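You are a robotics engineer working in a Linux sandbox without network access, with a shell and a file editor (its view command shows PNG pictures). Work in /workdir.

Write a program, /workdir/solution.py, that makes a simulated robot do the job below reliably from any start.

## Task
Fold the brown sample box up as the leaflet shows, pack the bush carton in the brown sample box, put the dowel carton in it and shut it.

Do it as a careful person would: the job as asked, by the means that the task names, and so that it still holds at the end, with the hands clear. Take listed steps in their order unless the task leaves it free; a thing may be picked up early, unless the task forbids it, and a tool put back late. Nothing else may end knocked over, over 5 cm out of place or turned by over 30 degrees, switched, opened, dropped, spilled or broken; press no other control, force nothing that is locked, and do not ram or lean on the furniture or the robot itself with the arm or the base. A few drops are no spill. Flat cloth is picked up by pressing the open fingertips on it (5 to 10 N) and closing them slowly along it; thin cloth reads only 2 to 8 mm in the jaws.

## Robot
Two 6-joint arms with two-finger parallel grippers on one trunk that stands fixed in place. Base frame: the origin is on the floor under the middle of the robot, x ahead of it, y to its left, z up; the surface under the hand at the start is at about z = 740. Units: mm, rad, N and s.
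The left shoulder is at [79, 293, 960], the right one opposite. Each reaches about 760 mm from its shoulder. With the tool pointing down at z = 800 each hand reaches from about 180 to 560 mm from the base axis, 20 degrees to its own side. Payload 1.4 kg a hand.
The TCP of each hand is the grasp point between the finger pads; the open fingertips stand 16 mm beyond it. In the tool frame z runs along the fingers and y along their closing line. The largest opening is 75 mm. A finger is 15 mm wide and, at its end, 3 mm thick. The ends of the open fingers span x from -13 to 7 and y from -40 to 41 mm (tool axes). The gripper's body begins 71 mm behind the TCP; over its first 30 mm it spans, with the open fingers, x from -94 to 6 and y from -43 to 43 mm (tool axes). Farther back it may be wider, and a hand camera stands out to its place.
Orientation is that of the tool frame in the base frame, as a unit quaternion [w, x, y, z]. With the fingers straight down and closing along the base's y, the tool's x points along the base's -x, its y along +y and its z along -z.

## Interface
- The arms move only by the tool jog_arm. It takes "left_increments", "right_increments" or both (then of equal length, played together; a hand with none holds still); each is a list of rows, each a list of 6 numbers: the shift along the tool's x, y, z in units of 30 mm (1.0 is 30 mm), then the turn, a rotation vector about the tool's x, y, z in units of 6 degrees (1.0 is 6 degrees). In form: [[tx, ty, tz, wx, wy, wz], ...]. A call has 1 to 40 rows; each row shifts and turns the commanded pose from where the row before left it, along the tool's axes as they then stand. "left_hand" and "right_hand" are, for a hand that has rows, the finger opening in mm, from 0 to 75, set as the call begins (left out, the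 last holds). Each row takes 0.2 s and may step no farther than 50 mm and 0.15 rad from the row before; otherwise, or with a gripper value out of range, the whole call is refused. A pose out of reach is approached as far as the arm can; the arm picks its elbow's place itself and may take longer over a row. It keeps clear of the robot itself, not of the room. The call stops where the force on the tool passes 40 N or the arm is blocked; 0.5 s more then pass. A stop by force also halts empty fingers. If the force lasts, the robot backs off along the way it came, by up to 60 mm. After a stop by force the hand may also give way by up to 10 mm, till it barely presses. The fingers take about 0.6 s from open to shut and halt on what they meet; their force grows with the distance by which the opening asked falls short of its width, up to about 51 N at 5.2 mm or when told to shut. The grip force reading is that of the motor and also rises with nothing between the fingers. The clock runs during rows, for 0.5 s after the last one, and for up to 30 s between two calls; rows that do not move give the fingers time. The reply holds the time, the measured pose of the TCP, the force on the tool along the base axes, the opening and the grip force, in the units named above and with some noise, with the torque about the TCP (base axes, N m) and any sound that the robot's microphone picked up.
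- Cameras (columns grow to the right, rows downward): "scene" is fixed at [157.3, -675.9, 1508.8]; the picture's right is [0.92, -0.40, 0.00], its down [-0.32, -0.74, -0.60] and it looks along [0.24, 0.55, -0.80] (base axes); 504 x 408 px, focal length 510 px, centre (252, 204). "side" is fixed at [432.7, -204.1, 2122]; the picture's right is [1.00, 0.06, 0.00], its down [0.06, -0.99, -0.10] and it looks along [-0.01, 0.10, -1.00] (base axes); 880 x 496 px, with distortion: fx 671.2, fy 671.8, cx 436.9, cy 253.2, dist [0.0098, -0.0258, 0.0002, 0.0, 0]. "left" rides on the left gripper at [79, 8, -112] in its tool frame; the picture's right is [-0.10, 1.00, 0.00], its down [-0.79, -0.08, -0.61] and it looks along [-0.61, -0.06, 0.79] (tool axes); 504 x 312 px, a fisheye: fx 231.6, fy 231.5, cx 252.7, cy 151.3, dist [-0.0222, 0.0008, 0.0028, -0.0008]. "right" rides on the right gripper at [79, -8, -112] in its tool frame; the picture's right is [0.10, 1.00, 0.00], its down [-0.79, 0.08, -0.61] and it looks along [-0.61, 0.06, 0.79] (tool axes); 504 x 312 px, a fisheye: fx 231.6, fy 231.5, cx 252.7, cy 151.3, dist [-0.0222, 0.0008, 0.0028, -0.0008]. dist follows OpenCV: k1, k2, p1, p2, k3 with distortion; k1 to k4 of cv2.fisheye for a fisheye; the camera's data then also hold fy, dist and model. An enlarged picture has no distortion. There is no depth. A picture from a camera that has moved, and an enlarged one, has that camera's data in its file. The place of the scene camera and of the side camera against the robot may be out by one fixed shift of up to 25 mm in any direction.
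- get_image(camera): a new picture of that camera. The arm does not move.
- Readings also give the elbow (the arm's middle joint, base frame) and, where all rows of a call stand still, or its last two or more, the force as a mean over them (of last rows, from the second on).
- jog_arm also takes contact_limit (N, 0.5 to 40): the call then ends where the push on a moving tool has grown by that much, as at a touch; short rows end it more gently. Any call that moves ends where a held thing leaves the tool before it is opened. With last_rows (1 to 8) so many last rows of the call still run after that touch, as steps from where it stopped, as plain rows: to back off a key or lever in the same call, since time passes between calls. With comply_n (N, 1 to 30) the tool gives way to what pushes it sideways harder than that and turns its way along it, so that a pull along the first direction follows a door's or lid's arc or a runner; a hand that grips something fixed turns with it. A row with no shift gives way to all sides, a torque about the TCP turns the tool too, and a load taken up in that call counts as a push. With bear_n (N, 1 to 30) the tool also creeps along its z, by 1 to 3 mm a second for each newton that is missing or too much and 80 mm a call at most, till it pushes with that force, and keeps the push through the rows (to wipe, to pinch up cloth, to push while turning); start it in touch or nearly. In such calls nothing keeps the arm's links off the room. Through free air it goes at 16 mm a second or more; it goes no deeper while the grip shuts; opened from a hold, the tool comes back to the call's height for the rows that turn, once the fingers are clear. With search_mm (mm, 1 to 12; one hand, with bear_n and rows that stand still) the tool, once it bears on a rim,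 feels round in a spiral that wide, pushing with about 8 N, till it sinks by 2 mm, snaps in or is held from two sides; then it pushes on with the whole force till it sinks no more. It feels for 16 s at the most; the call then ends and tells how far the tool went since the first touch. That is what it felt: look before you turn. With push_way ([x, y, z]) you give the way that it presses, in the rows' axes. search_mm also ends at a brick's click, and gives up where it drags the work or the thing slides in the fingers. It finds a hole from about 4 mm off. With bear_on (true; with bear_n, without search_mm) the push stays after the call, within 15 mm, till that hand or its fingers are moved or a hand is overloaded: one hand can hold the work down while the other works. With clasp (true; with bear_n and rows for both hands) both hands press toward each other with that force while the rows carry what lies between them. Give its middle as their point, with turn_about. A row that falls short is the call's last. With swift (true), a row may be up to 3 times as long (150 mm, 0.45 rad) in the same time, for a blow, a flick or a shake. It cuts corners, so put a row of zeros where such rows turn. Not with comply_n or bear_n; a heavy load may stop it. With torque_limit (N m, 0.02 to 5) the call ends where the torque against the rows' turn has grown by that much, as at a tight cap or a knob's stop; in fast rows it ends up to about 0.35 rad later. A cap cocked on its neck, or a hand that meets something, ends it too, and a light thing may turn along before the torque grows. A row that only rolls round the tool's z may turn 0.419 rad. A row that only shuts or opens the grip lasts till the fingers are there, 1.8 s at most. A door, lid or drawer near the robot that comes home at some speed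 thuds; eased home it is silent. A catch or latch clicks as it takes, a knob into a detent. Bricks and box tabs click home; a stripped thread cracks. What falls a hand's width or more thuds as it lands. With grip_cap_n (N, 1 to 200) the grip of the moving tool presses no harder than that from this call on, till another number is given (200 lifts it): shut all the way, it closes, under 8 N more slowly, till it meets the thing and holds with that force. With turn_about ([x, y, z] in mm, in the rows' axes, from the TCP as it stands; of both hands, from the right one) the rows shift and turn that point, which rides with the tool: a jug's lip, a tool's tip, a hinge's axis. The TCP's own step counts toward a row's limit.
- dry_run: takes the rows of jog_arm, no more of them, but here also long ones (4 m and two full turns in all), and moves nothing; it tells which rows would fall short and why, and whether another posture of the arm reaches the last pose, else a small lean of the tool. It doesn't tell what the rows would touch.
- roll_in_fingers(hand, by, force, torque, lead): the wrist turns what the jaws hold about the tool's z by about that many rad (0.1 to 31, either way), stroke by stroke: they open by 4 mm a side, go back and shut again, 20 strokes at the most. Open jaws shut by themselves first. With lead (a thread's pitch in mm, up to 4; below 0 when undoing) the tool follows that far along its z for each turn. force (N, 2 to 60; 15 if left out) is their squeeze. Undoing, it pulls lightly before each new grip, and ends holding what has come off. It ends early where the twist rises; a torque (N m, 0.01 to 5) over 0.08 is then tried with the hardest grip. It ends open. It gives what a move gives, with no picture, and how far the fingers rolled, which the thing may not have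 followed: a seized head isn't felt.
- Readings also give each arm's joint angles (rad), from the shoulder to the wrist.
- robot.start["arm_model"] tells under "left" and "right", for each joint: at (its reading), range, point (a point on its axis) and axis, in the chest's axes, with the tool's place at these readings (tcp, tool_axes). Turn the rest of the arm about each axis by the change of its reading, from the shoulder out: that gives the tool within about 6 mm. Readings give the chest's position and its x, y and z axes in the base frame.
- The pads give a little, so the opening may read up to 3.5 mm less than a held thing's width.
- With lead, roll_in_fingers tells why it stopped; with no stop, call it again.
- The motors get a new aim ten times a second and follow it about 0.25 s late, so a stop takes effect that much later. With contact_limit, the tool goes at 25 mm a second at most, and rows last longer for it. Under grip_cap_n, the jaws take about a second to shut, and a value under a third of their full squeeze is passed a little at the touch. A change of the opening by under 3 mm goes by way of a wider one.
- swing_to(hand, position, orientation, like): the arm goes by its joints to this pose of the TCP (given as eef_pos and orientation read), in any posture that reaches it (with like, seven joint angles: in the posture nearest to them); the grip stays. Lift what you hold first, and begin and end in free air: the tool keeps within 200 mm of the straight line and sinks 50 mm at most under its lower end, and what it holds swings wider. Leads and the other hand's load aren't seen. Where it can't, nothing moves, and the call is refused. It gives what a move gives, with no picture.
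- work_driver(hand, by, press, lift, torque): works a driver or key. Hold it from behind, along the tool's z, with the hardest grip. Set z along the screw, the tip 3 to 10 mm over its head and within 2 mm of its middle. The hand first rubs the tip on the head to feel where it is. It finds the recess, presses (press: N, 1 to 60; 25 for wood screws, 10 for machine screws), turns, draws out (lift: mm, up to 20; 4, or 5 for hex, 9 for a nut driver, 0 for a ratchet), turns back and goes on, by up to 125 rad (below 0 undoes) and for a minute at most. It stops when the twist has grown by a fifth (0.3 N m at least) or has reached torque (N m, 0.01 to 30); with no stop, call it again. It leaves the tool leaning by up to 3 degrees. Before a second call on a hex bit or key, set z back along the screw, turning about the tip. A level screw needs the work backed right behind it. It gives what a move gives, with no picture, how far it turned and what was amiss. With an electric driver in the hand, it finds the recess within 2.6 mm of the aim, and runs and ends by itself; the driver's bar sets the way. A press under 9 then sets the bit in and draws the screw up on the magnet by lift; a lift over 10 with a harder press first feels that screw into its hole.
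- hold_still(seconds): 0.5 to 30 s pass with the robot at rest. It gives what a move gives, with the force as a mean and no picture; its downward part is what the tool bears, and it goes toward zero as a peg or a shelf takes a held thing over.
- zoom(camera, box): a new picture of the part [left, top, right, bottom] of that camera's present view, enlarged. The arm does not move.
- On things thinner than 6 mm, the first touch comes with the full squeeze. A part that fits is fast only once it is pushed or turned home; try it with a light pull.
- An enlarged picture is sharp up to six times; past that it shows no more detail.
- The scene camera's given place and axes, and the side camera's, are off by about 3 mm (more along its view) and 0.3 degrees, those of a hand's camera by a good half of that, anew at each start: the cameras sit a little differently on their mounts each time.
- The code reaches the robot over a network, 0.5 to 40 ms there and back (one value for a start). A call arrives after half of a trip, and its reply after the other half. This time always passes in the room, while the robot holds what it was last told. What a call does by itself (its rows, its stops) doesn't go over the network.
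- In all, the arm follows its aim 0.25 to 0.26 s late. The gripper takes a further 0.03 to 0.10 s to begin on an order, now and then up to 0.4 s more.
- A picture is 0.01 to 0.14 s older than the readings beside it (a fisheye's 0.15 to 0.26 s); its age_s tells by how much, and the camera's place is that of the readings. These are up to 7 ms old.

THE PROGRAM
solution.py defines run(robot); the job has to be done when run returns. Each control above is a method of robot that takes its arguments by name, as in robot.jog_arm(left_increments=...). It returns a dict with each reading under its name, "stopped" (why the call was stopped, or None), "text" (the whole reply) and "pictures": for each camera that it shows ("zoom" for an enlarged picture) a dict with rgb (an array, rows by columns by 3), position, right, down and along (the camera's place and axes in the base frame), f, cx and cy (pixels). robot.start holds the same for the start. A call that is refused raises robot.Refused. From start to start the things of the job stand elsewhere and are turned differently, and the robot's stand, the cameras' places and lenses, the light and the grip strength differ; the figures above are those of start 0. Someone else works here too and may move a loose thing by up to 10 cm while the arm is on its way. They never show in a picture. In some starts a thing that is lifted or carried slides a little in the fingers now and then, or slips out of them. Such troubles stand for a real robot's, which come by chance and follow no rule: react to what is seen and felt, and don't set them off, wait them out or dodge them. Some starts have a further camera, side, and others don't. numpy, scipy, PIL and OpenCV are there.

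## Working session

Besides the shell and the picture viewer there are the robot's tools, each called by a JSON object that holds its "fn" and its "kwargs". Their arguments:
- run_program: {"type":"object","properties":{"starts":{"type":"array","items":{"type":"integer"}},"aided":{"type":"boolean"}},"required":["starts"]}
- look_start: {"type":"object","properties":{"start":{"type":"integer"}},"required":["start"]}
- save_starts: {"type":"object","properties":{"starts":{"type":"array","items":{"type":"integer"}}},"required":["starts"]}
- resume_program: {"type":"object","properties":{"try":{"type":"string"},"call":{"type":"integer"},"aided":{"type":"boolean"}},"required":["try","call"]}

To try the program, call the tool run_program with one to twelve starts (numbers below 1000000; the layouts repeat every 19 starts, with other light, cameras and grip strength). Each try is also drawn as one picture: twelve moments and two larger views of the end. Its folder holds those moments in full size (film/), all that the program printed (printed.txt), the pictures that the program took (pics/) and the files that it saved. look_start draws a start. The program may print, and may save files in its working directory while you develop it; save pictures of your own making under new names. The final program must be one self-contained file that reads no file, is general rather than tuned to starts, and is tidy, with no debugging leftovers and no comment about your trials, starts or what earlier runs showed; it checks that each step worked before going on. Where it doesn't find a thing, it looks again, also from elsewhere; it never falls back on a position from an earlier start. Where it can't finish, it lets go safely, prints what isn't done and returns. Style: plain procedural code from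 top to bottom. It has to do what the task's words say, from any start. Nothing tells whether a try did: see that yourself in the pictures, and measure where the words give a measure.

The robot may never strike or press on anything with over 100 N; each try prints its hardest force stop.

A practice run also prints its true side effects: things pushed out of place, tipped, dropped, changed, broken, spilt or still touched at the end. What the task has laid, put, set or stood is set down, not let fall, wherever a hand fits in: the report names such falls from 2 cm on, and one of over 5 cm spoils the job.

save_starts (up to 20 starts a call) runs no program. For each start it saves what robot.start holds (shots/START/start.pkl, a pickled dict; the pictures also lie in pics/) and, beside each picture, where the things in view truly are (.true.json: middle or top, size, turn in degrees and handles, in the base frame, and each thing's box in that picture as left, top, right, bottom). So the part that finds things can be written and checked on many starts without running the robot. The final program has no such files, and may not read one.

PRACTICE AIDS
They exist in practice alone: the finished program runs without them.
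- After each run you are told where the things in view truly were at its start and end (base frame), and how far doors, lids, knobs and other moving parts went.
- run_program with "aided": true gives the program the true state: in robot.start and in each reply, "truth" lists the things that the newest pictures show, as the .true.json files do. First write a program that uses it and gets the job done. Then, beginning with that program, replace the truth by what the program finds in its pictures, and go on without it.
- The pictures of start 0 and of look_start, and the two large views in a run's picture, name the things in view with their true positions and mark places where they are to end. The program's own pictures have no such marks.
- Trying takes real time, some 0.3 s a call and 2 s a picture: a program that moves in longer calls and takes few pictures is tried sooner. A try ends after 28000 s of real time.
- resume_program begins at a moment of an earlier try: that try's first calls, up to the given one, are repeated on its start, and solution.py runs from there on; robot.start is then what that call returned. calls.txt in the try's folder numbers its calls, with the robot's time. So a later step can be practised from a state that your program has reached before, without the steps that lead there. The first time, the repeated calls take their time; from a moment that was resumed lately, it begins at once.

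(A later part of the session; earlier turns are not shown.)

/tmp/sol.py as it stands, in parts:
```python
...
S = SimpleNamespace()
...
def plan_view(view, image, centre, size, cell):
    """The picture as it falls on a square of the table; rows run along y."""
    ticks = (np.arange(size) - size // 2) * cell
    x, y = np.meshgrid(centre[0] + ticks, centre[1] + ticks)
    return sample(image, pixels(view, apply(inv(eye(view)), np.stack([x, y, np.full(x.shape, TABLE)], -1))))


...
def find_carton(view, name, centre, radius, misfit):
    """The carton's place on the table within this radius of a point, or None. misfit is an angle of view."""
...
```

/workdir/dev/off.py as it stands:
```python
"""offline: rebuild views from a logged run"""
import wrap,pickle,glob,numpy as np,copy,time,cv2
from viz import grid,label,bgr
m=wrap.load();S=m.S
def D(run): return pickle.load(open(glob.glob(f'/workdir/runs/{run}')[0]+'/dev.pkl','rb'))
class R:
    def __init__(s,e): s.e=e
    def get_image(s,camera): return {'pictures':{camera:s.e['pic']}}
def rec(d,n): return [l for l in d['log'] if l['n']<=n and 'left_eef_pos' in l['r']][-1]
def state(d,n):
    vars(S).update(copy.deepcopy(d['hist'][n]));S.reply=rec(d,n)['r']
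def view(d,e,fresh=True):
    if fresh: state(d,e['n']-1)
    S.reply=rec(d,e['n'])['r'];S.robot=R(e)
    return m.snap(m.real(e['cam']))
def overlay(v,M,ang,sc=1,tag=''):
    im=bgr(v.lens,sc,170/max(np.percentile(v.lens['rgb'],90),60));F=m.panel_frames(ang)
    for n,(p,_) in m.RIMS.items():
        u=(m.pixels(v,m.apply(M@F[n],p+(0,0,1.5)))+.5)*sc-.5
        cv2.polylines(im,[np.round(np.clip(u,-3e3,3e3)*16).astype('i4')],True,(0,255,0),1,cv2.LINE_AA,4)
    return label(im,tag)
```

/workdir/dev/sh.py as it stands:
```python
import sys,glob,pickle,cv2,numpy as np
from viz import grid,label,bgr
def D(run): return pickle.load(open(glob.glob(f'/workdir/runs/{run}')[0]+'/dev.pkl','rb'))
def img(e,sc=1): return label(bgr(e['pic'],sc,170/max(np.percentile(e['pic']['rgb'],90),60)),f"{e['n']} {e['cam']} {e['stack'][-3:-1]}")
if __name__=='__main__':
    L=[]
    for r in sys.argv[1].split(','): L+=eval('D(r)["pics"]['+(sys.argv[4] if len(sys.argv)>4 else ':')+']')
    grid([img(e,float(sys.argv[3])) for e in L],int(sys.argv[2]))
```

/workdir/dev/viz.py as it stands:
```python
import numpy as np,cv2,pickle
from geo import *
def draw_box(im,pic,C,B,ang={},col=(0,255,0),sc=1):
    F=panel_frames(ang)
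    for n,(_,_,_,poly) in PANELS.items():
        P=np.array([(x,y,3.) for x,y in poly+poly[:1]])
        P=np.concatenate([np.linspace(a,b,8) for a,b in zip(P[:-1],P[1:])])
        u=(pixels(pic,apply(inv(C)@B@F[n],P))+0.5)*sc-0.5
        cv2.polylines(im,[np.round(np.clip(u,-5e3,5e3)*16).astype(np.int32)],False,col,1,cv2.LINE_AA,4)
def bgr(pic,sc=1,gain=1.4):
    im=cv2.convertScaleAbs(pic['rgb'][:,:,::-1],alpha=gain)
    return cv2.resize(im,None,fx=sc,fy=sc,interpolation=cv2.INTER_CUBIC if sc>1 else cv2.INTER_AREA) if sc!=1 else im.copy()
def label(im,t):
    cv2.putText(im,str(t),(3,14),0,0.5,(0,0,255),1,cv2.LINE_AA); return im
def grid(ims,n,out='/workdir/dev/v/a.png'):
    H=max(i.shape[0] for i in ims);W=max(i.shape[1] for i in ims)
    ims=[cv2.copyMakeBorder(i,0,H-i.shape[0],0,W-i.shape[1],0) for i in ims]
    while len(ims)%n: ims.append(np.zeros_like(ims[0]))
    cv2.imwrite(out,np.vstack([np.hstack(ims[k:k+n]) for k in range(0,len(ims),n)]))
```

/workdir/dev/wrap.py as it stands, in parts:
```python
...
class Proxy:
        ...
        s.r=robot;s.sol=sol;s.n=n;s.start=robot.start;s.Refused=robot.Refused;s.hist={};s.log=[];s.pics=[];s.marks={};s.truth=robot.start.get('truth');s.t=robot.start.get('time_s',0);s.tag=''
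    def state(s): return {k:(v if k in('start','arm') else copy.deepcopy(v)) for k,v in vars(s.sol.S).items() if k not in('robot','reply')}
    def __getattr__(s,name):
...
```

{"fn": "run_program", "kwargs": {"starts": [1,5,7,15], "aided": true}}

```text
start 1: the program ran to its end; ended at 151 s after 96 calls; force stops 0; side effects: none; picture: runs/063_start1/film.png
truly, at the start (base frame, mm): brown sample box middle [443.0, -338.0, 741.0], turned 164.0 degrees; bush carton middle [623.0, 146.0, 748.0], turned -106.0 degrees; brown sample box inside top [443.0, -340.0, 743.0], turned 164.0 degrees; dowel carton middle [435.0, 76.0, 748.0], turned -172.0 degrees; brown sample box right lid wing middle [282.0, -506.0, 741.0], turned to 0.0 degrees (shut 90.0, open 0.0); brown sample box right back ear middle [300.0, -403.0, 741.0], turned to 0.0 degrees (shut 90.0, open 0.0); brown sample box lid middle [387.0, -533.0, 741.0], turned to 0.0 degrees (shut 90.0, open 0.0); brown sample box lid flap middle [360.0, -624.0, 741.0], turned to 0.0 degrees (shut 90.0, open 0.0); brown sample box back wall middle [414.0, -438.0, 741.0], turned to -0.0 degrees (shut 90.0, open 0.0); brown sample box right side middle [329.0, -305.0, 741.0], turned to -0.0 degrees (shut 90.0, open 0.0); brown sample box left lid wing middle [489.0, -566.0, 741.0], turned to 0.0 degrees (shut 90.0, open 0.0); brown sample box left back ear middle [529.0, -470.0, 741.0], turned to 0.0 degrees (shut 90.0, open 0.0); brown sample box right front ear middle [357.0, -206.0, 741.0], turned to -0.0 degrees (shut 90.0, open 0.0); brown sample box left side middle [558.0, -371.0, 741.0], turned to -0.0 degrees (shut 90.0, open 0.0)
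truly, at the end (base frame, mm): brown sample box middle [341.0, -40.0, 742.0], turned 179.0 degrees; bush carton middle [421.0, 245.0, 748.0], turned -180.0 degrees; brown sample box inside top [341.0, -42.0, 743.0], turned 179.0 degrees; dowel carton middle [310.0, 247.0, 748.0], turned -180.0 degrees; brown sample box right side middle [222.0, -39.0, 742.0], turned to 0.2 degrees (shut 90.0, open 0.0); brown sample box back wall middle [340.0, -144.0, 742.0], turned to -0.0 degrees (shut 90.0, open 0.0); brown sample box right back ear middle [221.0, -141.0, 742.0], turned to 0.2 degrees (shut 90.0, open 0.0); brown sample box front wall middle [343.0, 64.0, 742.0], turned to -0.0 degrees (shut 90.0, open 0.0); brown sample box right front ear middle [224.0, 64.0, 742.0], turned to 0.2 degrees (shut 90.0, open 0.0); brown sample box left side middle [461.0, -41.0, 742.0], turned to 0.2 degrees (shut 90.0, open 0.0); brown sample box wall top middle [343.0, 95.0, 742.0], turned to 0.4 degrees (shut 90.0, open 0.0); brown sample box lid middle [339.0, -243.0, 741.0], turned to 0.0 degrees (shut 90.0, open 0.0); brown sample box right lid wing middle [231.0, -245.0, 742.0], turned to 0.6 degrees (shut 90.0, open 0.0); brown sample box left back ear middle [459.0, -144.0, 742.0], turned to 0.2 degrees (shut 90.0, open 0.0); brown sample box inner wall middle [343.0, 126.0, 742.0], turned to 0.2 degrees (shut 90.0, open 0.0); brown sample box left front ear middle [462.0, 61.0, 742.0], turned to 0.1 degrees (shut 90.0, open 0.0)
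truly, parts that move: brown sample box right lid wing turns from 90 (shut) to 0 (open) degrees: 0 at the start, 0 to 0.6 on the way, 0.6 at the end; brown sample box right back ear turns from 90 (shut) to 0 (open) degrees: 0 at the start, 0 to 0.3 on the way, 0.2 at the end; brown sample box lid turns from 90 (shut) to 0 (open) degrees: 0 at the start, 0 to 0.1 on the way, 0 at the end; brown sample box lid flap turns from 90 (shut) to 0 (open) degrees: 0 at the start, 0 to 0.5 on the way, 0.5 at the end; brown sample box back wall turns from 90 (shut) to 0 (open) degrees: -0 at the start, -0.1 to -0 on the way, -0 at the end; brown sample box right side turns from 90 (shut) to 0 (open) degrees: -0 at the start, -0 to 0.2 on the way, 0.2 at the end; brown sample box left lid wing turns from 90 (shut) to 0 (open) degrees: 0 at the start, 0 to 0.5 on the way, 0.5 at the end; brown sample box left back ear turns from 90 (shut) to 0 (open) degrees: 0 at the start, 0 to 0.2 on the way, 0.2 at the end
== find_blank True call 12 t9 [ 443 -338  164]
14 t13 carton dowel l True [434  75   7] [-1.  -0.7 -1.1]
23 t27 carton bush l True [625 147  73] [ 2.   0.6 -0.5]
31 t41 carton bush l True [475 189  74] [-1.3  3.  -0.3]
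== park_cartons True call 38 t52 [ 443 -338  164]
41 t55 look r  [ 444 -342  164]  d[ 0.8 -4.7 -0.4]  
51 t75 look r  [ 385 -189  167]  d[-0.1 -2.4 -0.2]  
60 t94 look r  [355 -70 176]  d[-0.1 -1.  -0.2]  
69 t111 look r  [345 -50 178]  d[-0.4 -1.4 -0.3]  
96 t151 look r  [338 -39 179]  d[-2.9  0.9 -0.1]  
== lay_out_blank True call 96 t151 [341 -40 179]
wall 178

start 5: the program ran to its end; ended at 144 s after 94 calls; force stops 0; side effects: none; picture: runs/063_start5/film.png
truly, at the start (base frame, mm): brown sample box middle [363.0, -188.0, 741.0], turned 159.0 degrees; bush carton middle [588.0, 42.0, 748.0], turned -2.0 degrees; brown sample box inside top [362.0, -189.0, 743.0], turned 159.0 degrees; dowel carton middle [428.0, -23.0, 751.0], turned -98.0 degrees; brown sample box back wall middle [326.0, -285.0, 741.0], turned to -0.0 degrees (shut 90.0, open 0.0); brown sample box right side middle [251.0, -146.0, 741.0], turned to -0.0 degrees (shut 90.0, open 0.0); brown sample box right back ear middle [215.0, -242.0, 741.0], turned to 0.0 degrees (shut 90.0, open 0.0); brown sample box left side middle [474.0, -230.0, 741.0], turned to 0.0 degrees (shut 90.0, open 0.0); brown sample box left back ear middle [438.0, -326.0, 741.0], turned to 0.0 degrees (shut 90.0, open 0.0); brown sample box front wall middle [399.0, -90.0, 741.0], turned to -0.0 degrees (shut 90.0, open 0.0); brown sample box lid middle [291.0, -378.0, 741.0], turned to 0.0 degrees (shut 90.0, open 0.0); brown sample box right front ear middle [287.0, -50.0, 741.0], turned to -0.0 degrees (shut 90.0, open 0.0); brown sample box right lid wing middle [189.0, -343.0, 741.0], turned to 0.0 degrees (shut 90.0, open 0.0); brown sample box wall top middle [410.0, -61.0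, 741.0], turned to -0.0 degrees (shut 90.0, open 0.0); brown sample box left front ear middle [510.0, -134.0, 741.0], turned to -0.0 degrees (shut 90.0, open 0.0); brown sample box left lid wing middle [391.0, -419.0, 741.0], turned to 0.0 degrees (shut 90.0, open 0.0)
truly, at the end (base frame, mm): brown sample box middle [342.0, -46.0, 742.0], turned 178.0 degrees; bush carton middle [422.0, 246.0, 748.0], turned 0.0 degrees; brown sample box inside top [342.0, -47.0, 743.0], turned 178.0 degrees; dowel carton middle [308.0, 246.0, 748.0], turned 0.0 degrees; brown sample box right side middle [223.0, -42.0, 742.0], turned to 0.1 degrees (shut 90.0, open 0.0); brown sample box back wall middle [339.0, -150.0, 742.0], turned to -0.0 degrees (shut 90.0, open 0.0); brown sample box right back ear middle [220.0, -145.0, 742.0], turned to 0.1 degrees (shut 90.0, open 0.0); brown sample box front wall middle [345.0, 58.0, 742.0], turned to -0.0 degrees (shut 90.0, open 0.0); brown sample box right front ear middle [226.0, 60.0, 742.0], turned to 0.1 degrees (shut 90.0, open 0.0); brown sample box wall top middle [346.0, 89.0, 742.0], turned to 0.3 degrees (shut 90.0, open 0.0); brown sample box left side middle [461.0, -49.0, 742.0], turned to 0.1 degrees (shut 90.0, open 0.0); brown sample box lid middle [336.0, -249.0, 741.0], turned to 0.0 degrees (shut 90.0, open 0.0); brown sample box right lid wing middle [227.0, -249.0, 742.0], turned to 0.4 degrees (shut 90.0, open 0.0); brown sample box left back ear middle [458.0, -152.0, 742.0], turned to 0.1 degrees (shut 90.0, open 0.0); brown sample box inner wall middle [347.0, 120.0, 742.0], turned to 0.4 degrees (shut 90.0, open 0.0); brown sample box left front ear middle [464.0, 53.0, 742.0], turned to 0.1 degrees (shut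 90.0, open 0.0)
truly, parts that move: brown sample box back wall turns from 90 (shut) to 0 (open) degrees: -0 at the start, -0.1 to -0 on the way, -0 at the end; brown sample box right side turns from 90 (shut) to 0 (open) degrees: -0 at the start, -0 to 0.1 on the way, 0.1 at the end; brown sample box right back ear turns from 90 (shut) to 0 (open) degrees: 0 at the start, 0 to 0.1 on the way, 0.1 at the end; brown sample box left side turns from 90 (shut) to 0 (open) degrees: 0 at the start, 0 to 0.2 on the way, 0.1 at the end; brown sample box left back ear turns from 90 (shut) to 0 (open) degrees: 0 at the start, 0 to 0.1 on the way, 0.1 at the end; brown sample box front wall turns from 90 (shut) to 0 (open) degrees: -0 at the start, -0.1 to -0 on the way, -0 at the end; brown sample box lid turns from 90 (shut) to 0 (open) degrees: 0 at the start, 0 to 0.1 on the way, 0 at the end; brown sample box right front ear turns from 90 (shut) to 0 (open) degrees: -0 at the start, -0 to 0.1 on the way, 0.1 at the end
== find_blank True call 12 t8 [ 363 -188  159]
14 t12 carton dowel l True [431 -22  83] [2.8 0.6 0.9]
22 t23 carton dowel l True [387  12  87] [-0.1 -2.1 -0.7]
31 t38 carton bush l True [589  46  -2] [ 1.   3.7 -0.3]
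39 t50 carton bush l True [448 115  -2] [-1.5  6.2 -0.2]
== park_cartons True call 46 t59 [ 337 -157  165]
49 t63 look r  [ 336 -155  164]  d[-1.5  1.8 -0.2]  
58 t84 look r  [346 -63 175]  d[-2.   2.3 -0.1]  
67 t100 look r  [342 -49 177]  d[-2.1  3.1 -0.3]  
94 t144 look r  [337 -42 178]  d[-4.3  3.7  0.2]  
== lay_out_blank True call 94 t144 [342 -46 178]
wall 171

start 7: the program did not end by itself; ended at 126 s after 86 calls; force stops 0; side effects: none; picture: runs/063_start7/film.png
truly, at the start (base frame, mm): brown sample box middle [374.0, -312.0, 741.0], turned -167.0 degrees; bush carton middle [687.0, 46.0, 748.0], turned 159.0 degrees; brown sample box inside top [375.0, -314.0, 743.0], turned -167.0 degrees; dowel carton middle [431.0, 225.0, 748.0], turned 137.0 degrees; brown sample box front wall middle [351.0, -211.0, 741.0], turned to -0.0 degrees (shut 90.0, open 0.0); brown sample box wall top middle [344.0, -181.0, 741.0], turned to -0.0 degrees (shut 90.0, open 0.0); brown sample box right front ear middle [235.0, -239.0, 741.0], turned to -0.0 degrees (shut 90.0, open 0.0); brown sample box inner wall middle [337.0, -151.0, 741.0], turned to -0.0 degrees (shut 90.0, open 0.0); brown sample box right side middle [258.0, -339.0, 741.0], turned to -0.0 degrees (shut 90.0, open 0.0); brown sample box left front ear middle [467.0, -186.0, 741.0], turned to -0.0 degrees (shut 90.0, open 0.0); brown sample box left side middle [490.0, -286.0, 741.0], turned to -0.0 degrees (shut 90.0, open 0.0); brown sample box back wall middle [398.0, -414.0, 741.0], turned to -0.0 degrees (shut 90.0, open 0.0); brown sample box right back ear middle [282.0, -439.0, 741.0], turned to 0.0 degrees (shut 90.0, open 0.0); brown sample box left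 back ear middle [513.0, -385.0, 741.0], turned to 0.0 degrees (shut 90.0, open 0.0); box leaflet middle [666.0, -266.0, 873.0], turned -85.0 degrees; brown sample box lid middle [420.0, -510.0, 741.0], turned to 0.0 degrees (shut 90.0, open 0.0)
truly, at the end (base frame, mm): brown sample box middle [339.0, -42.0, 742.0], turned -179.0 degrees; bush carton middle [421.0, 249.0, 748.0], turned 180.0 degrees; brown sample box inside top [339.0, -44.0, 743.0], turned -179.0 degrees; dowel carton middle [311.0, 249.0, 748.0], turned 180.0 degrees; brown sample box right side middle [220.0, -44.0, 742.0], turned to 0.2 degrees (shut 90.0, open 0.0); brown sample box back wall middle [341.0, -146.0, 742.0], turned to -0.0 degrees (shut 90.0, open 0.0); brown sample box right back ear middle [222.0, -147.0, 742.0], turned to 0.1 degrees (shut 90.0, open 0.0); brown sample box front wall middle [338.0, 62.0, 742.0], turned to -0.0 degrees (shut 90.0, open 0.0); brown sample box right front ear middle [219.0, 58.0, 742.0], turned to 0.1 degrees (shut 90.0, open 0.0); brown sample box wall top middle [337.0, 93.0, 742.0], turned to 0.6 degrees (shut 90.0, open 0.0); brown sample box left side middle [458.0, -40.0, 742.0], turned to 0.2 degrees (shut 90.0, open 0.0); brown sample box lid middle [343.0, -245.0, 741.0], turned to 0.0 degrees (shut 90.0, open 0.0); brown sample box left back ear middle [460.0, -142.0, 742.0], turned to 0.1 degrees (shut 90.0, open 0.0); brown sample box right lid wing middle [235.0, -250.0, 742.0], turned to 0.9 degrees (shut 90.0, open 0.0); brown sample box inner wall middle [336.0, 124.0, 742.0], turned to 0.2 degrees (shut 90.0, open 0.0); brown sample box left front ear middle [457.0, 63.0, 742.0], turned to 0.1 degrees (shut 90.0, open 0.0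)
truly, parts that move: brown sample box front wall turns from 90 (shut) to 0 (open) degrees: -0 at the start, -0.1 to -0 on the way, -0 at the end; brown sample box wall top turns from 90 (shut) to 0 (open) degrees: -0 at the start, -0.2 to 0.6 on the way, 0.6 at the end; brown sample box right front ear turns from 90 (shut) to 0 (open) degrees: -0 at the start, -0 to 0.1 on the way, 0.1 at the end; brown sample box inner wall turns from 90 (shut) to 0 (open) degrees: -0 at the start, -0 to 0.2 on the way, 0.2 at the end; brown sample box right side turns from 90 (shut) to 0 (open) degrees: -0 at the start, -0 to 0.2 on the way, 0.2 at the end; brown sample box left front ear turns from 90 (shut) to 0 (open) degrees: -0 at the start, -0 to 0.1 on the way, 0.1 at the end; brown sample box left side turns from 90 (shut) to 0 (open) degrees: -0 at the start, -0 to 0.2 on the way, 0.2 at the end; brown sample box back wall turns from 90 (shut) to 0 (open) degrees: -0 at the start, -0 to -0 on the way, -0 at the end
== find_blank True call 12 t8 [ 374 -312  193]
14 t11 carton dowel l True [430 229 138] [-0.5  3.9  0.6]
23 t24 carton bush l True [694  49 159] [ 7.5  2.6 -0.4]
31 t38 carton bush l True [449 139 158] [-0.9 -0.2 -0.5]
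== park_cartons True call 38 t48 [ 374 -312  193]
41 t51 look r  [ 379 -315  193]  d[ 5.  -2.6  0.3]  
50 t74 look r  [335 -86 184]  d[-2.1 -1.9  0. ]  
59 t90 look r  [338 -54 182]  d[-2.4 -3.3  0.2]  
86 t126 look r  [337 -41 181]  d[-2.6  1.3  0.1]  
== lay_out_blank True call 86 t126 [339 -42 181]
wall 118

start 15: the program ran to its end; ended at 156 s after 98 calls; force stops 0; side effects: none; picture: runs/063_start15/film.png
truly, at the start (base frame, mm): brown sample box middle [425.0, -182.0, 741.0], turned -12.0 degrees; bush carton middle [401.0, 164.0, 748.0], turned 53.0 degrees; brown sample box inside top [425.0, -181.0, 743.0], turned -12.0 degrees; dowel carton middle [608.0, 138.0, 748.0], turned -26.0 degrees; brown sample box left side middle [308.0, -158.0, 741.0], turned to -0.0 degrees (shut 90.0, open 0.0); brown sample box left front ear middle [287.0, -258.0, 741.0], turned to -0.0 degrees (shut 90.0, open 0.0); brown sample box left back ear middle [330.0, -57.0, 741.0], turned to 0.0 degrees (shut 90.0, open 0.0); brown sample box front wall middle [403.0, -284.0, 741.0], turned to -0.0 degrees (shut 90.0, open 0.0); brown sample box wall top middle [397.0, -314.0, 741.0], turned to -0.0 degrees (shut 90.0, open 0.0); brown sample box back wall middle [446.0, -80.0, 741.0], turned to -0.0 degrees (shut 90.0, open 0.0); brown sample box inner wall middle [391.0, -344.0, 741.0], turned to -0.0 degrees (shut 90.0, open 0.0); brown sample box left lid wing middle [362.0, 42.0, 741.0], turned to 0.0 degrees (shut 90.0, open 0.0); brown sample box right side middle [541.0, -207.0, 741.0], turned to -0.0 degrees (shut 90.0, open 0.0); brown sample box lid middle [467.0, 17.0, 741.0], turned to 0.0 degrees (shut 90.0, open 0.0);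 brown sample box right front ear middle [520.0, -307.0, 741.0], turned to -0.0 degrees (shut 90.0, open 0.0); brown sample box right back ear middle [562.0, -107.0, 741.0], turned to 0.0 degrees (shut 90.0, open 0.0)
truly, at the end (base frame, mm): brown sample box middle [425.0, -182.0, 741.0], turned -12.0 degrees; bush carton middle [316.0, -440.0, 748.0], turned 0.0 degrees; brown sample box inside top [425.0, -180.0, 743.0], turned -12.0 degrees; dowel carton middle [286.0, 18.0, 748.0], turned -89.0 degrees; brown sample box left side middle [308.0, -157.0, 742.0], turned to 0.0 degrees (shut 90.0, open 0.0); brown sample box left front ear middle [287.0, -258.0, 742.0], turned to 0.0 degrees (shut 90.0, open 0.0); brown sample box front wall middle [403.0, -284.0, 742.0], turned to 0.0 degrees (shut 90.0, open 0.0); brown sample box left back ear middle [329.0, -57.0, 742.0], turned to -0.0 degrees (shut 90.0, open 0.0); brown sample box wall top middle [397.0, -314.0, 742.0], turned to -0.0 degrees (shut 90.0, open 0.0); brown sample box left lid wing middle [362.0, 43.0, 742.0], turned to 0.0 degrees (shut 90.0, open 0.0); brown sample box inner wall middle [391.0, -344.0, 742.0], turned to -0.0 degrees (shut 90.0, open 0.0); brown sample box back wall middle [446.0, -80.0, 741.0], turned to 0.0 degrees (shut 90.0, open 0.0); brown sample box lid flap middle [486.0, 109.0, 742.0], turned to -0.1 degrees (shut 90.0, open 0.0); brown sample box right side middle [541.0, -206.0, 741.0], turned to -0.0 degrees (shut 90.0, open 0.0); brown sample box right front ear middle [520.0, -307.0, 742.0], turned to -0.0 degrees (shut 90.0, open 0.0); brown sample box lid middle [467.0, 17.0, 742.0], turned to 0.0 degrees (shut 90.0, open 0.0)
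truly, parts that move: brown sample box left side turns from 90 (shut) to 0 (open) degrees: -0 at the start, -0 to -0 on the way, 0 at the end; brown sample box left front ear turns from 90 (shut) to 0 (open) degrees: -0 at the start, -0 to -0 on the way, 0 at the end; brown sample box left back ear turns from 90 (shut) to 0 (open) degrees: 0 at the start, 0 to 0 on the way, -0 at the end; brown sample box front wall turns from 90 (shut) to 0 (open) degrees: -0 at the start, -0 to -0 on the way, 0 at the end; brown sample box wall top turns from 90 (shut) to 0 (open) degrees: -0 at the start, -0 to -0 on the way, -0 at the end; brown sample box back wall turns from 90 (shut) to 0 (open) degrees: -0 at the start, -0 to -0 on the way, 0 at the end; brown sample box inner wall turns from 90 (shut) to 0 (open) degrees: -0 at the start, -0 to -0 on the way, -0 at the end; brown sample box left lid wing turns from 90 (shut) to 0 (open) degrees: 0 at the start, 0 to 0 on the way, 0 at the end
== find_blank True call 12 t9 [425 182 192]
14 t13 carton bush r True [ 403 -162  127] [1.7 2.2 0.4]
24 t29 carton bush l True [289 -26  89] [ 1.7 -7.3 -1. ]
33 t45 carton dowel r False [ 611 -137   26] [ 2.5  1.1 -0.4]
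36 t54 carton dowel r True [ 611 -140   26] [ 2.6 -2.2 -0.4]
45 t69 carton dowel r True [ 471 -183   26] [ 0.3 -3.5  0.7]
58 t90 carton dowel l False [286 -17  90] [0.4 1.3 0.8]
63 t98 carton dowel l False [286 -17  90] [0.2 1.1 0.8]
68 t107 carton dowel l False [285 -17  90] [-1.3  1.2  1. ]
73 t115 carton dowel l False [286 -15  90] [0.  3.1 0.7]
78 t123 carton dowel l False [286 -17  90] [0.2 1.3 0.6]
83 t131 carton dowel l False [286 -17  90] [0.1 1.2 0.8]
88 t139 carton dowel l False [284 -14  90] [-1.6  3.6  1. ]
93 t148 carton dowel l False [286 -17  90] [0.2 1.2 0.8]
98 t156 carton dowel l False [285 -17  90] [-1.2  1.3  1. ]
== park_cartons False call 98 t156 [425 182 192]
wall 164
```

```bash
cd /workdir; ls runs/063_start7; tail -5 runs/063_start7/printed.txt; tail -3 runs/063_start7/calls.txt; cd dev; python3 sh.py 063_start15 3 1 "-9:-3"
```

```text
calls.txt
dev.pkl
film
film.png
pics
printed.txt
sol.py
solution.py
50 t74 look r  [335 -86 184]  d[-2.1 -1.9  0. ]  
59 t90 look r  [338 -54 182]  d[-2.4 -3.3  0.2]  
86 t126 look r  [337 -41 181]  d[-2.6  1.3  0.1]  
== lay_out_blank True call 86 t126 [339 -42 181]
wall 118
84 123.7 s jog_arm
85 126.4 s jog_arm
86 126.5 s get_image
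```

View /workdir/dev/v/a.png

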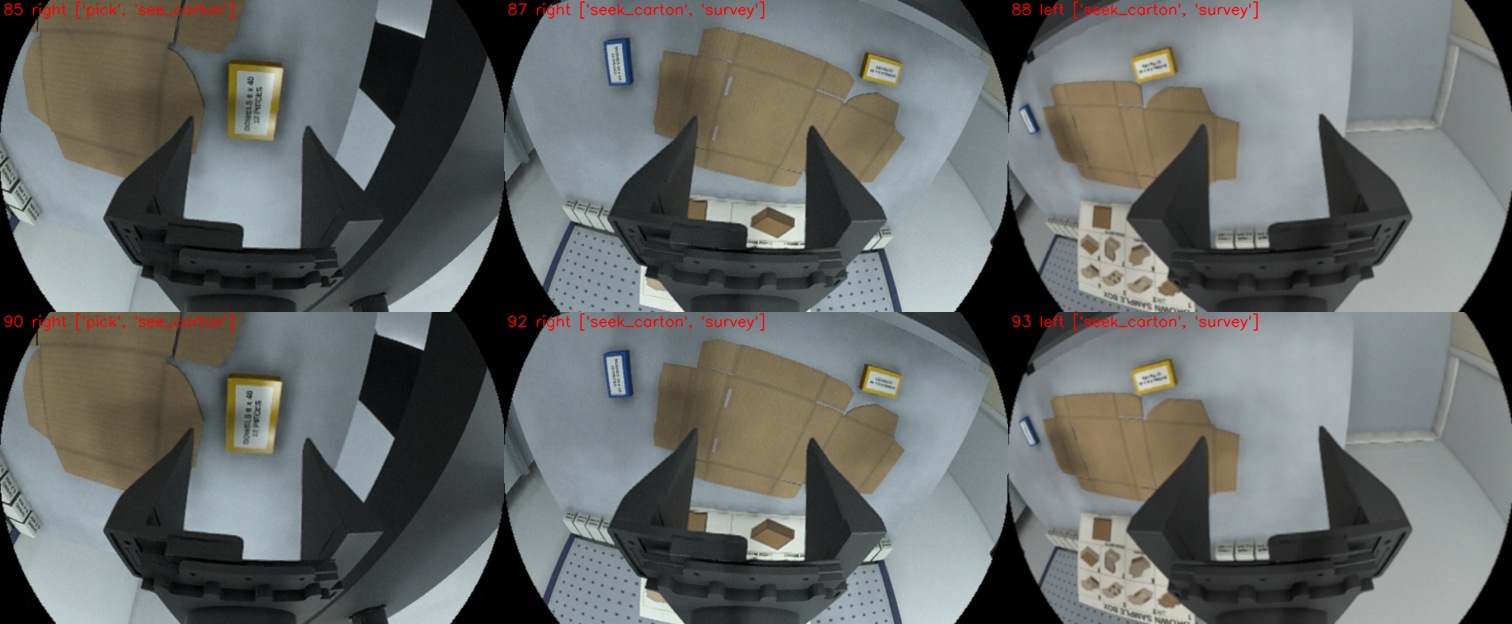

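```bash
cd /workdir/dev; ls -la ../runs/063_start7 ../runs/063_start1 | head -30; cat > t6.py <<'E'
from off import *
d=D('063_start15')
e=[e for e in d['pics'] if e['n']==85][0]
v=view(d,e);c=S.cartons['dowel'];print(c)
t=m.plan_view(v,v.tint,c,241,170/120)
for mf in (.015,.02,.03,.05): print(mf,m.find_carton(v,'dowel',c,170,mf))
cv2.imwrite('v/a.png',cv2.resize(np.hstack([np.clip(t*150+60,0,255),255*(t>.72)]).astype('u1'),None,fx=3,fy=3))
print(len(D('063_start7')['log']), S.grey)
E
python3 t6.py
```

```text
../runs/063_start1:
total 877088
drwxr-xr-x  4 agent agent      4096 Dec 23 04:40 .
drwxr-xr-x 72 agent agent      4096 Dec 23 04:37 ..
-rw-r--r--  1 agent agent      1797 Jan  1  1970 calls.txt
-rw-r--r--  1 agent agent 896692333 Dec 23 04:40 dev.pkl
drwxr-xr-x  2 agent agent      4096 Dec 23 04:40 film
-rw-r--r--  1 agent agent   1363457 Jan  1  1970 film.png
drwxr-xr-x  2 agent agent      4096 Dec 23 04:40 pics
-rw-r--r--  1 agent agent       585 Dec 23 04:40 printed.txt
-rw-r--r--  1 agent agent     41423 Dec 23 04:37 sol.py
-rw-r--r--  1 agent agent       136 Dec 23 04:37 solution.py

../runs/063_start7:
total 456168
drwxr-xr-x  4 agent agent      4096 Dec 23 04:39 .
drwxr-xr-x 72 agent agent      4096 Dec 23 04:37 ..
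-rw-r--r--  1 agent agent      1599 Jan  1  1970 calls.txt
-rw-r--r--  1 agent agent 465761153 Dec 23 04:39 dev.pkl
drwxr-xr-x  2 agent agent      4096 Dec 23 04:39 film
-rw-r--r--  1 agent agent   1272553 Jan  1  1970 film.png
drwxr-xr-x  2 agent agent      4096 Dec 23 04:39 pics
-rw-r--r--  1 agent agent       531 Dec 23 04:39 printed.txt
-rw-r--r--  1 agent agent     41423 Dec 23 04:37 sol.py
-rw-r--r--  1 agent agent       136 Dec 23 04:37 solution.py
[286.13816311 -16.7694522   89.79013547]
0.015 None
0.02 None
0.03 None
0.05 [293.19064227 -20.33271111 -71.7228988 ]Traceback (most recent call last):
  File "/workdir/dev/t6.py", line 8, in <module>
    print(len(D('063_start7')['log']), S.grey)
              ~^^^^^^^^^^^^^^
  File "/workdir/dev/off.py", line 5, in D
    def D(run): return pickle.load(open(glob.glob(f'/workdir/runs/{run}')[0]+'/dev.pkl','rb'))
                       ~~~~~~~~~~~^^^^^^^^^^^^^^^^^^^^^^^^^^^^^^^^^^^^^^^^^^^^^^^^^^^^^^^^^^^^
EOFError: Ran out of input
```

View /workdir/dev/v/a.png

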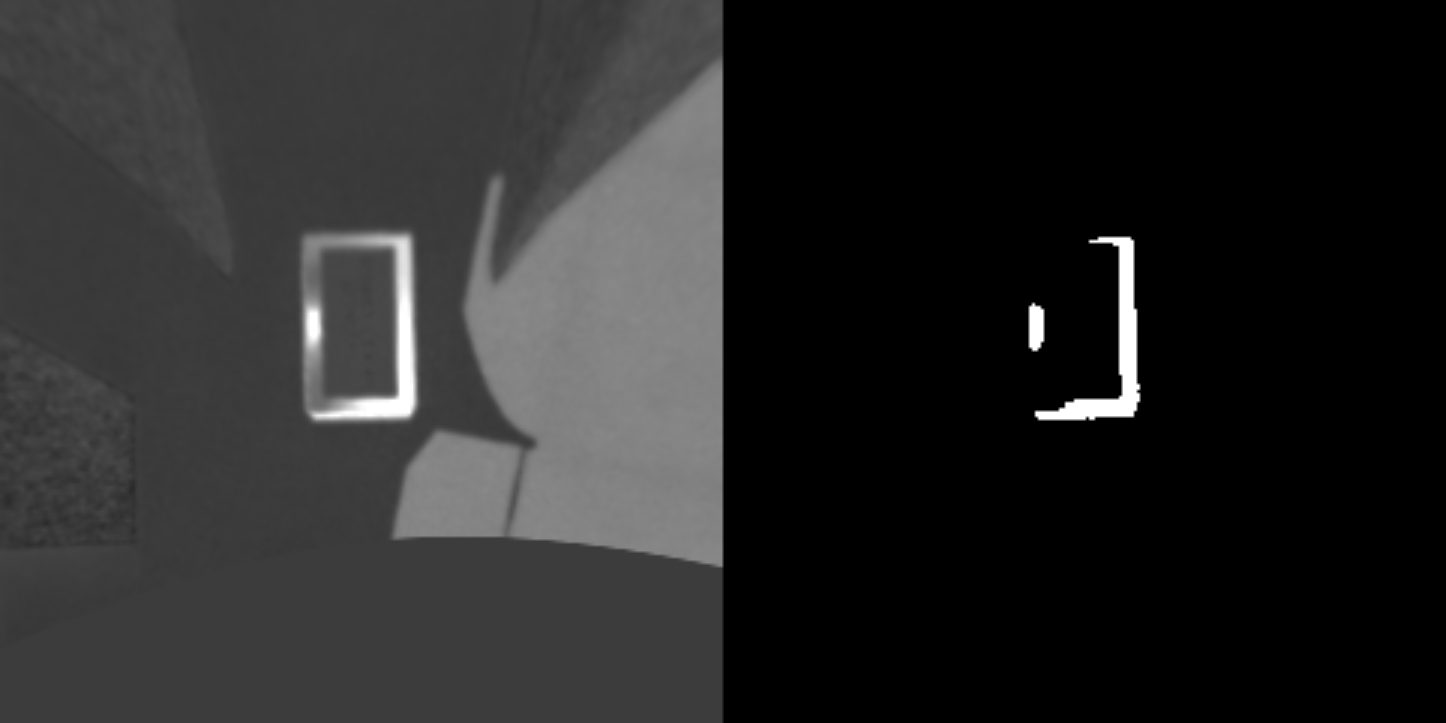

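```bash
cd /workdir/dev; sed -i "s/(v if k in('start','arm') else/(v if k in('start','arm','sets') else/" wrap.py; cat > t6.py <<'E'
from off import *
import os
rows=[]
for run in ('063_start15','063_start5','063_start1'):
    d=D(run)
    one=None
    for h in d['hist'].values():
        if 'sets' in h:
            one=one or h['sets'];h['sets']=one
    pickle.dump(d,open(f'/workdir/runs/{run}/dev.pkl','wb'))
    for e in [e for e in d['pics'] if 'see_carton' in e['stack'] and 'seek_carton' not in e['stack']][:5]:
        state(d,e['n']-1)
        rgb=cv2.GaussianBlur(e['pic']['rgb'].astype('f4'),(0,0),.7)+6;L=np.log(rgb)
        light=rgb.mean(-1)
        t=L[...,0]-L[...,2];g=L[...,1]-.5*(L[...,0]+L[...,2])
        t0=S.grey[e['cam']];sel=(abs(t-t0)<.08)&(light>np.median(light));g0=np.median(g[sel])
        t-=t0;g-=g0
        card=(abs(t-.49)<.05)&(light>60)
        print(run,e['n'],round(g0,3),'card g',np.percentile(g[card],[5,50,95]).round(3) if card.any() else '','yellow g/t',np.median((g/t)[t>.8]).round(3) if (t>.8).any() else '')
        rows+= [bgr(e['pic'],1,1.3),cv2.cvtColor(np.clip(g*600+60,0,255).astype('u1'),cv2.COLOR_GRAY2BGR)]
grid(rows[4:16],4)
E
python3 t6.py; rm ../runs/063_start7/dev.pkl; du -sh ../runs; df -h /workdir | tail -1
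```

```text
063_start15 14 0.012 card g [0.045 0.054 0.062] yellow g/t 0.33
063_start15 24 0.027 card g [0.041 0.05  0.058] yellow g/t 0.315
063_start15 33 0.012 card g [0.044 0.053 0.062] yellow g/t 0.325
063_start15 36 0.014 card g [0.042 0.051 0.058] yellow g/t 0.323
063_start15 45 0.014 card g [0.042 0.051 0.058] yellow g/t 0.336
063_start5 14 -0.017 card g [0.041 0.051 0.062] yellow g/t 0.323
063_start5 22 -0.017 card g [0.041 0.051 0.061] yellow g/t 0.345
063_start5 31 -0.017 card g [0.038 0.05  0.06 ] yellow g/t 
063_start5 39 -0.014 card g [0.038 0.049 0.058] yellow g/t 
063_start1 14 0.039 card g [0.042 0.053 0.063] yellow g/t 0.345
063_start1 23 0.041 card g [0.028 0.046 0.055] yellow g/t 
063_start1 31 0.04 card g [0.115 0.126 0.146] yellow g/t 0.317
595M	../runs
/dev/vda        252G  2.1G   80G   3% /
```

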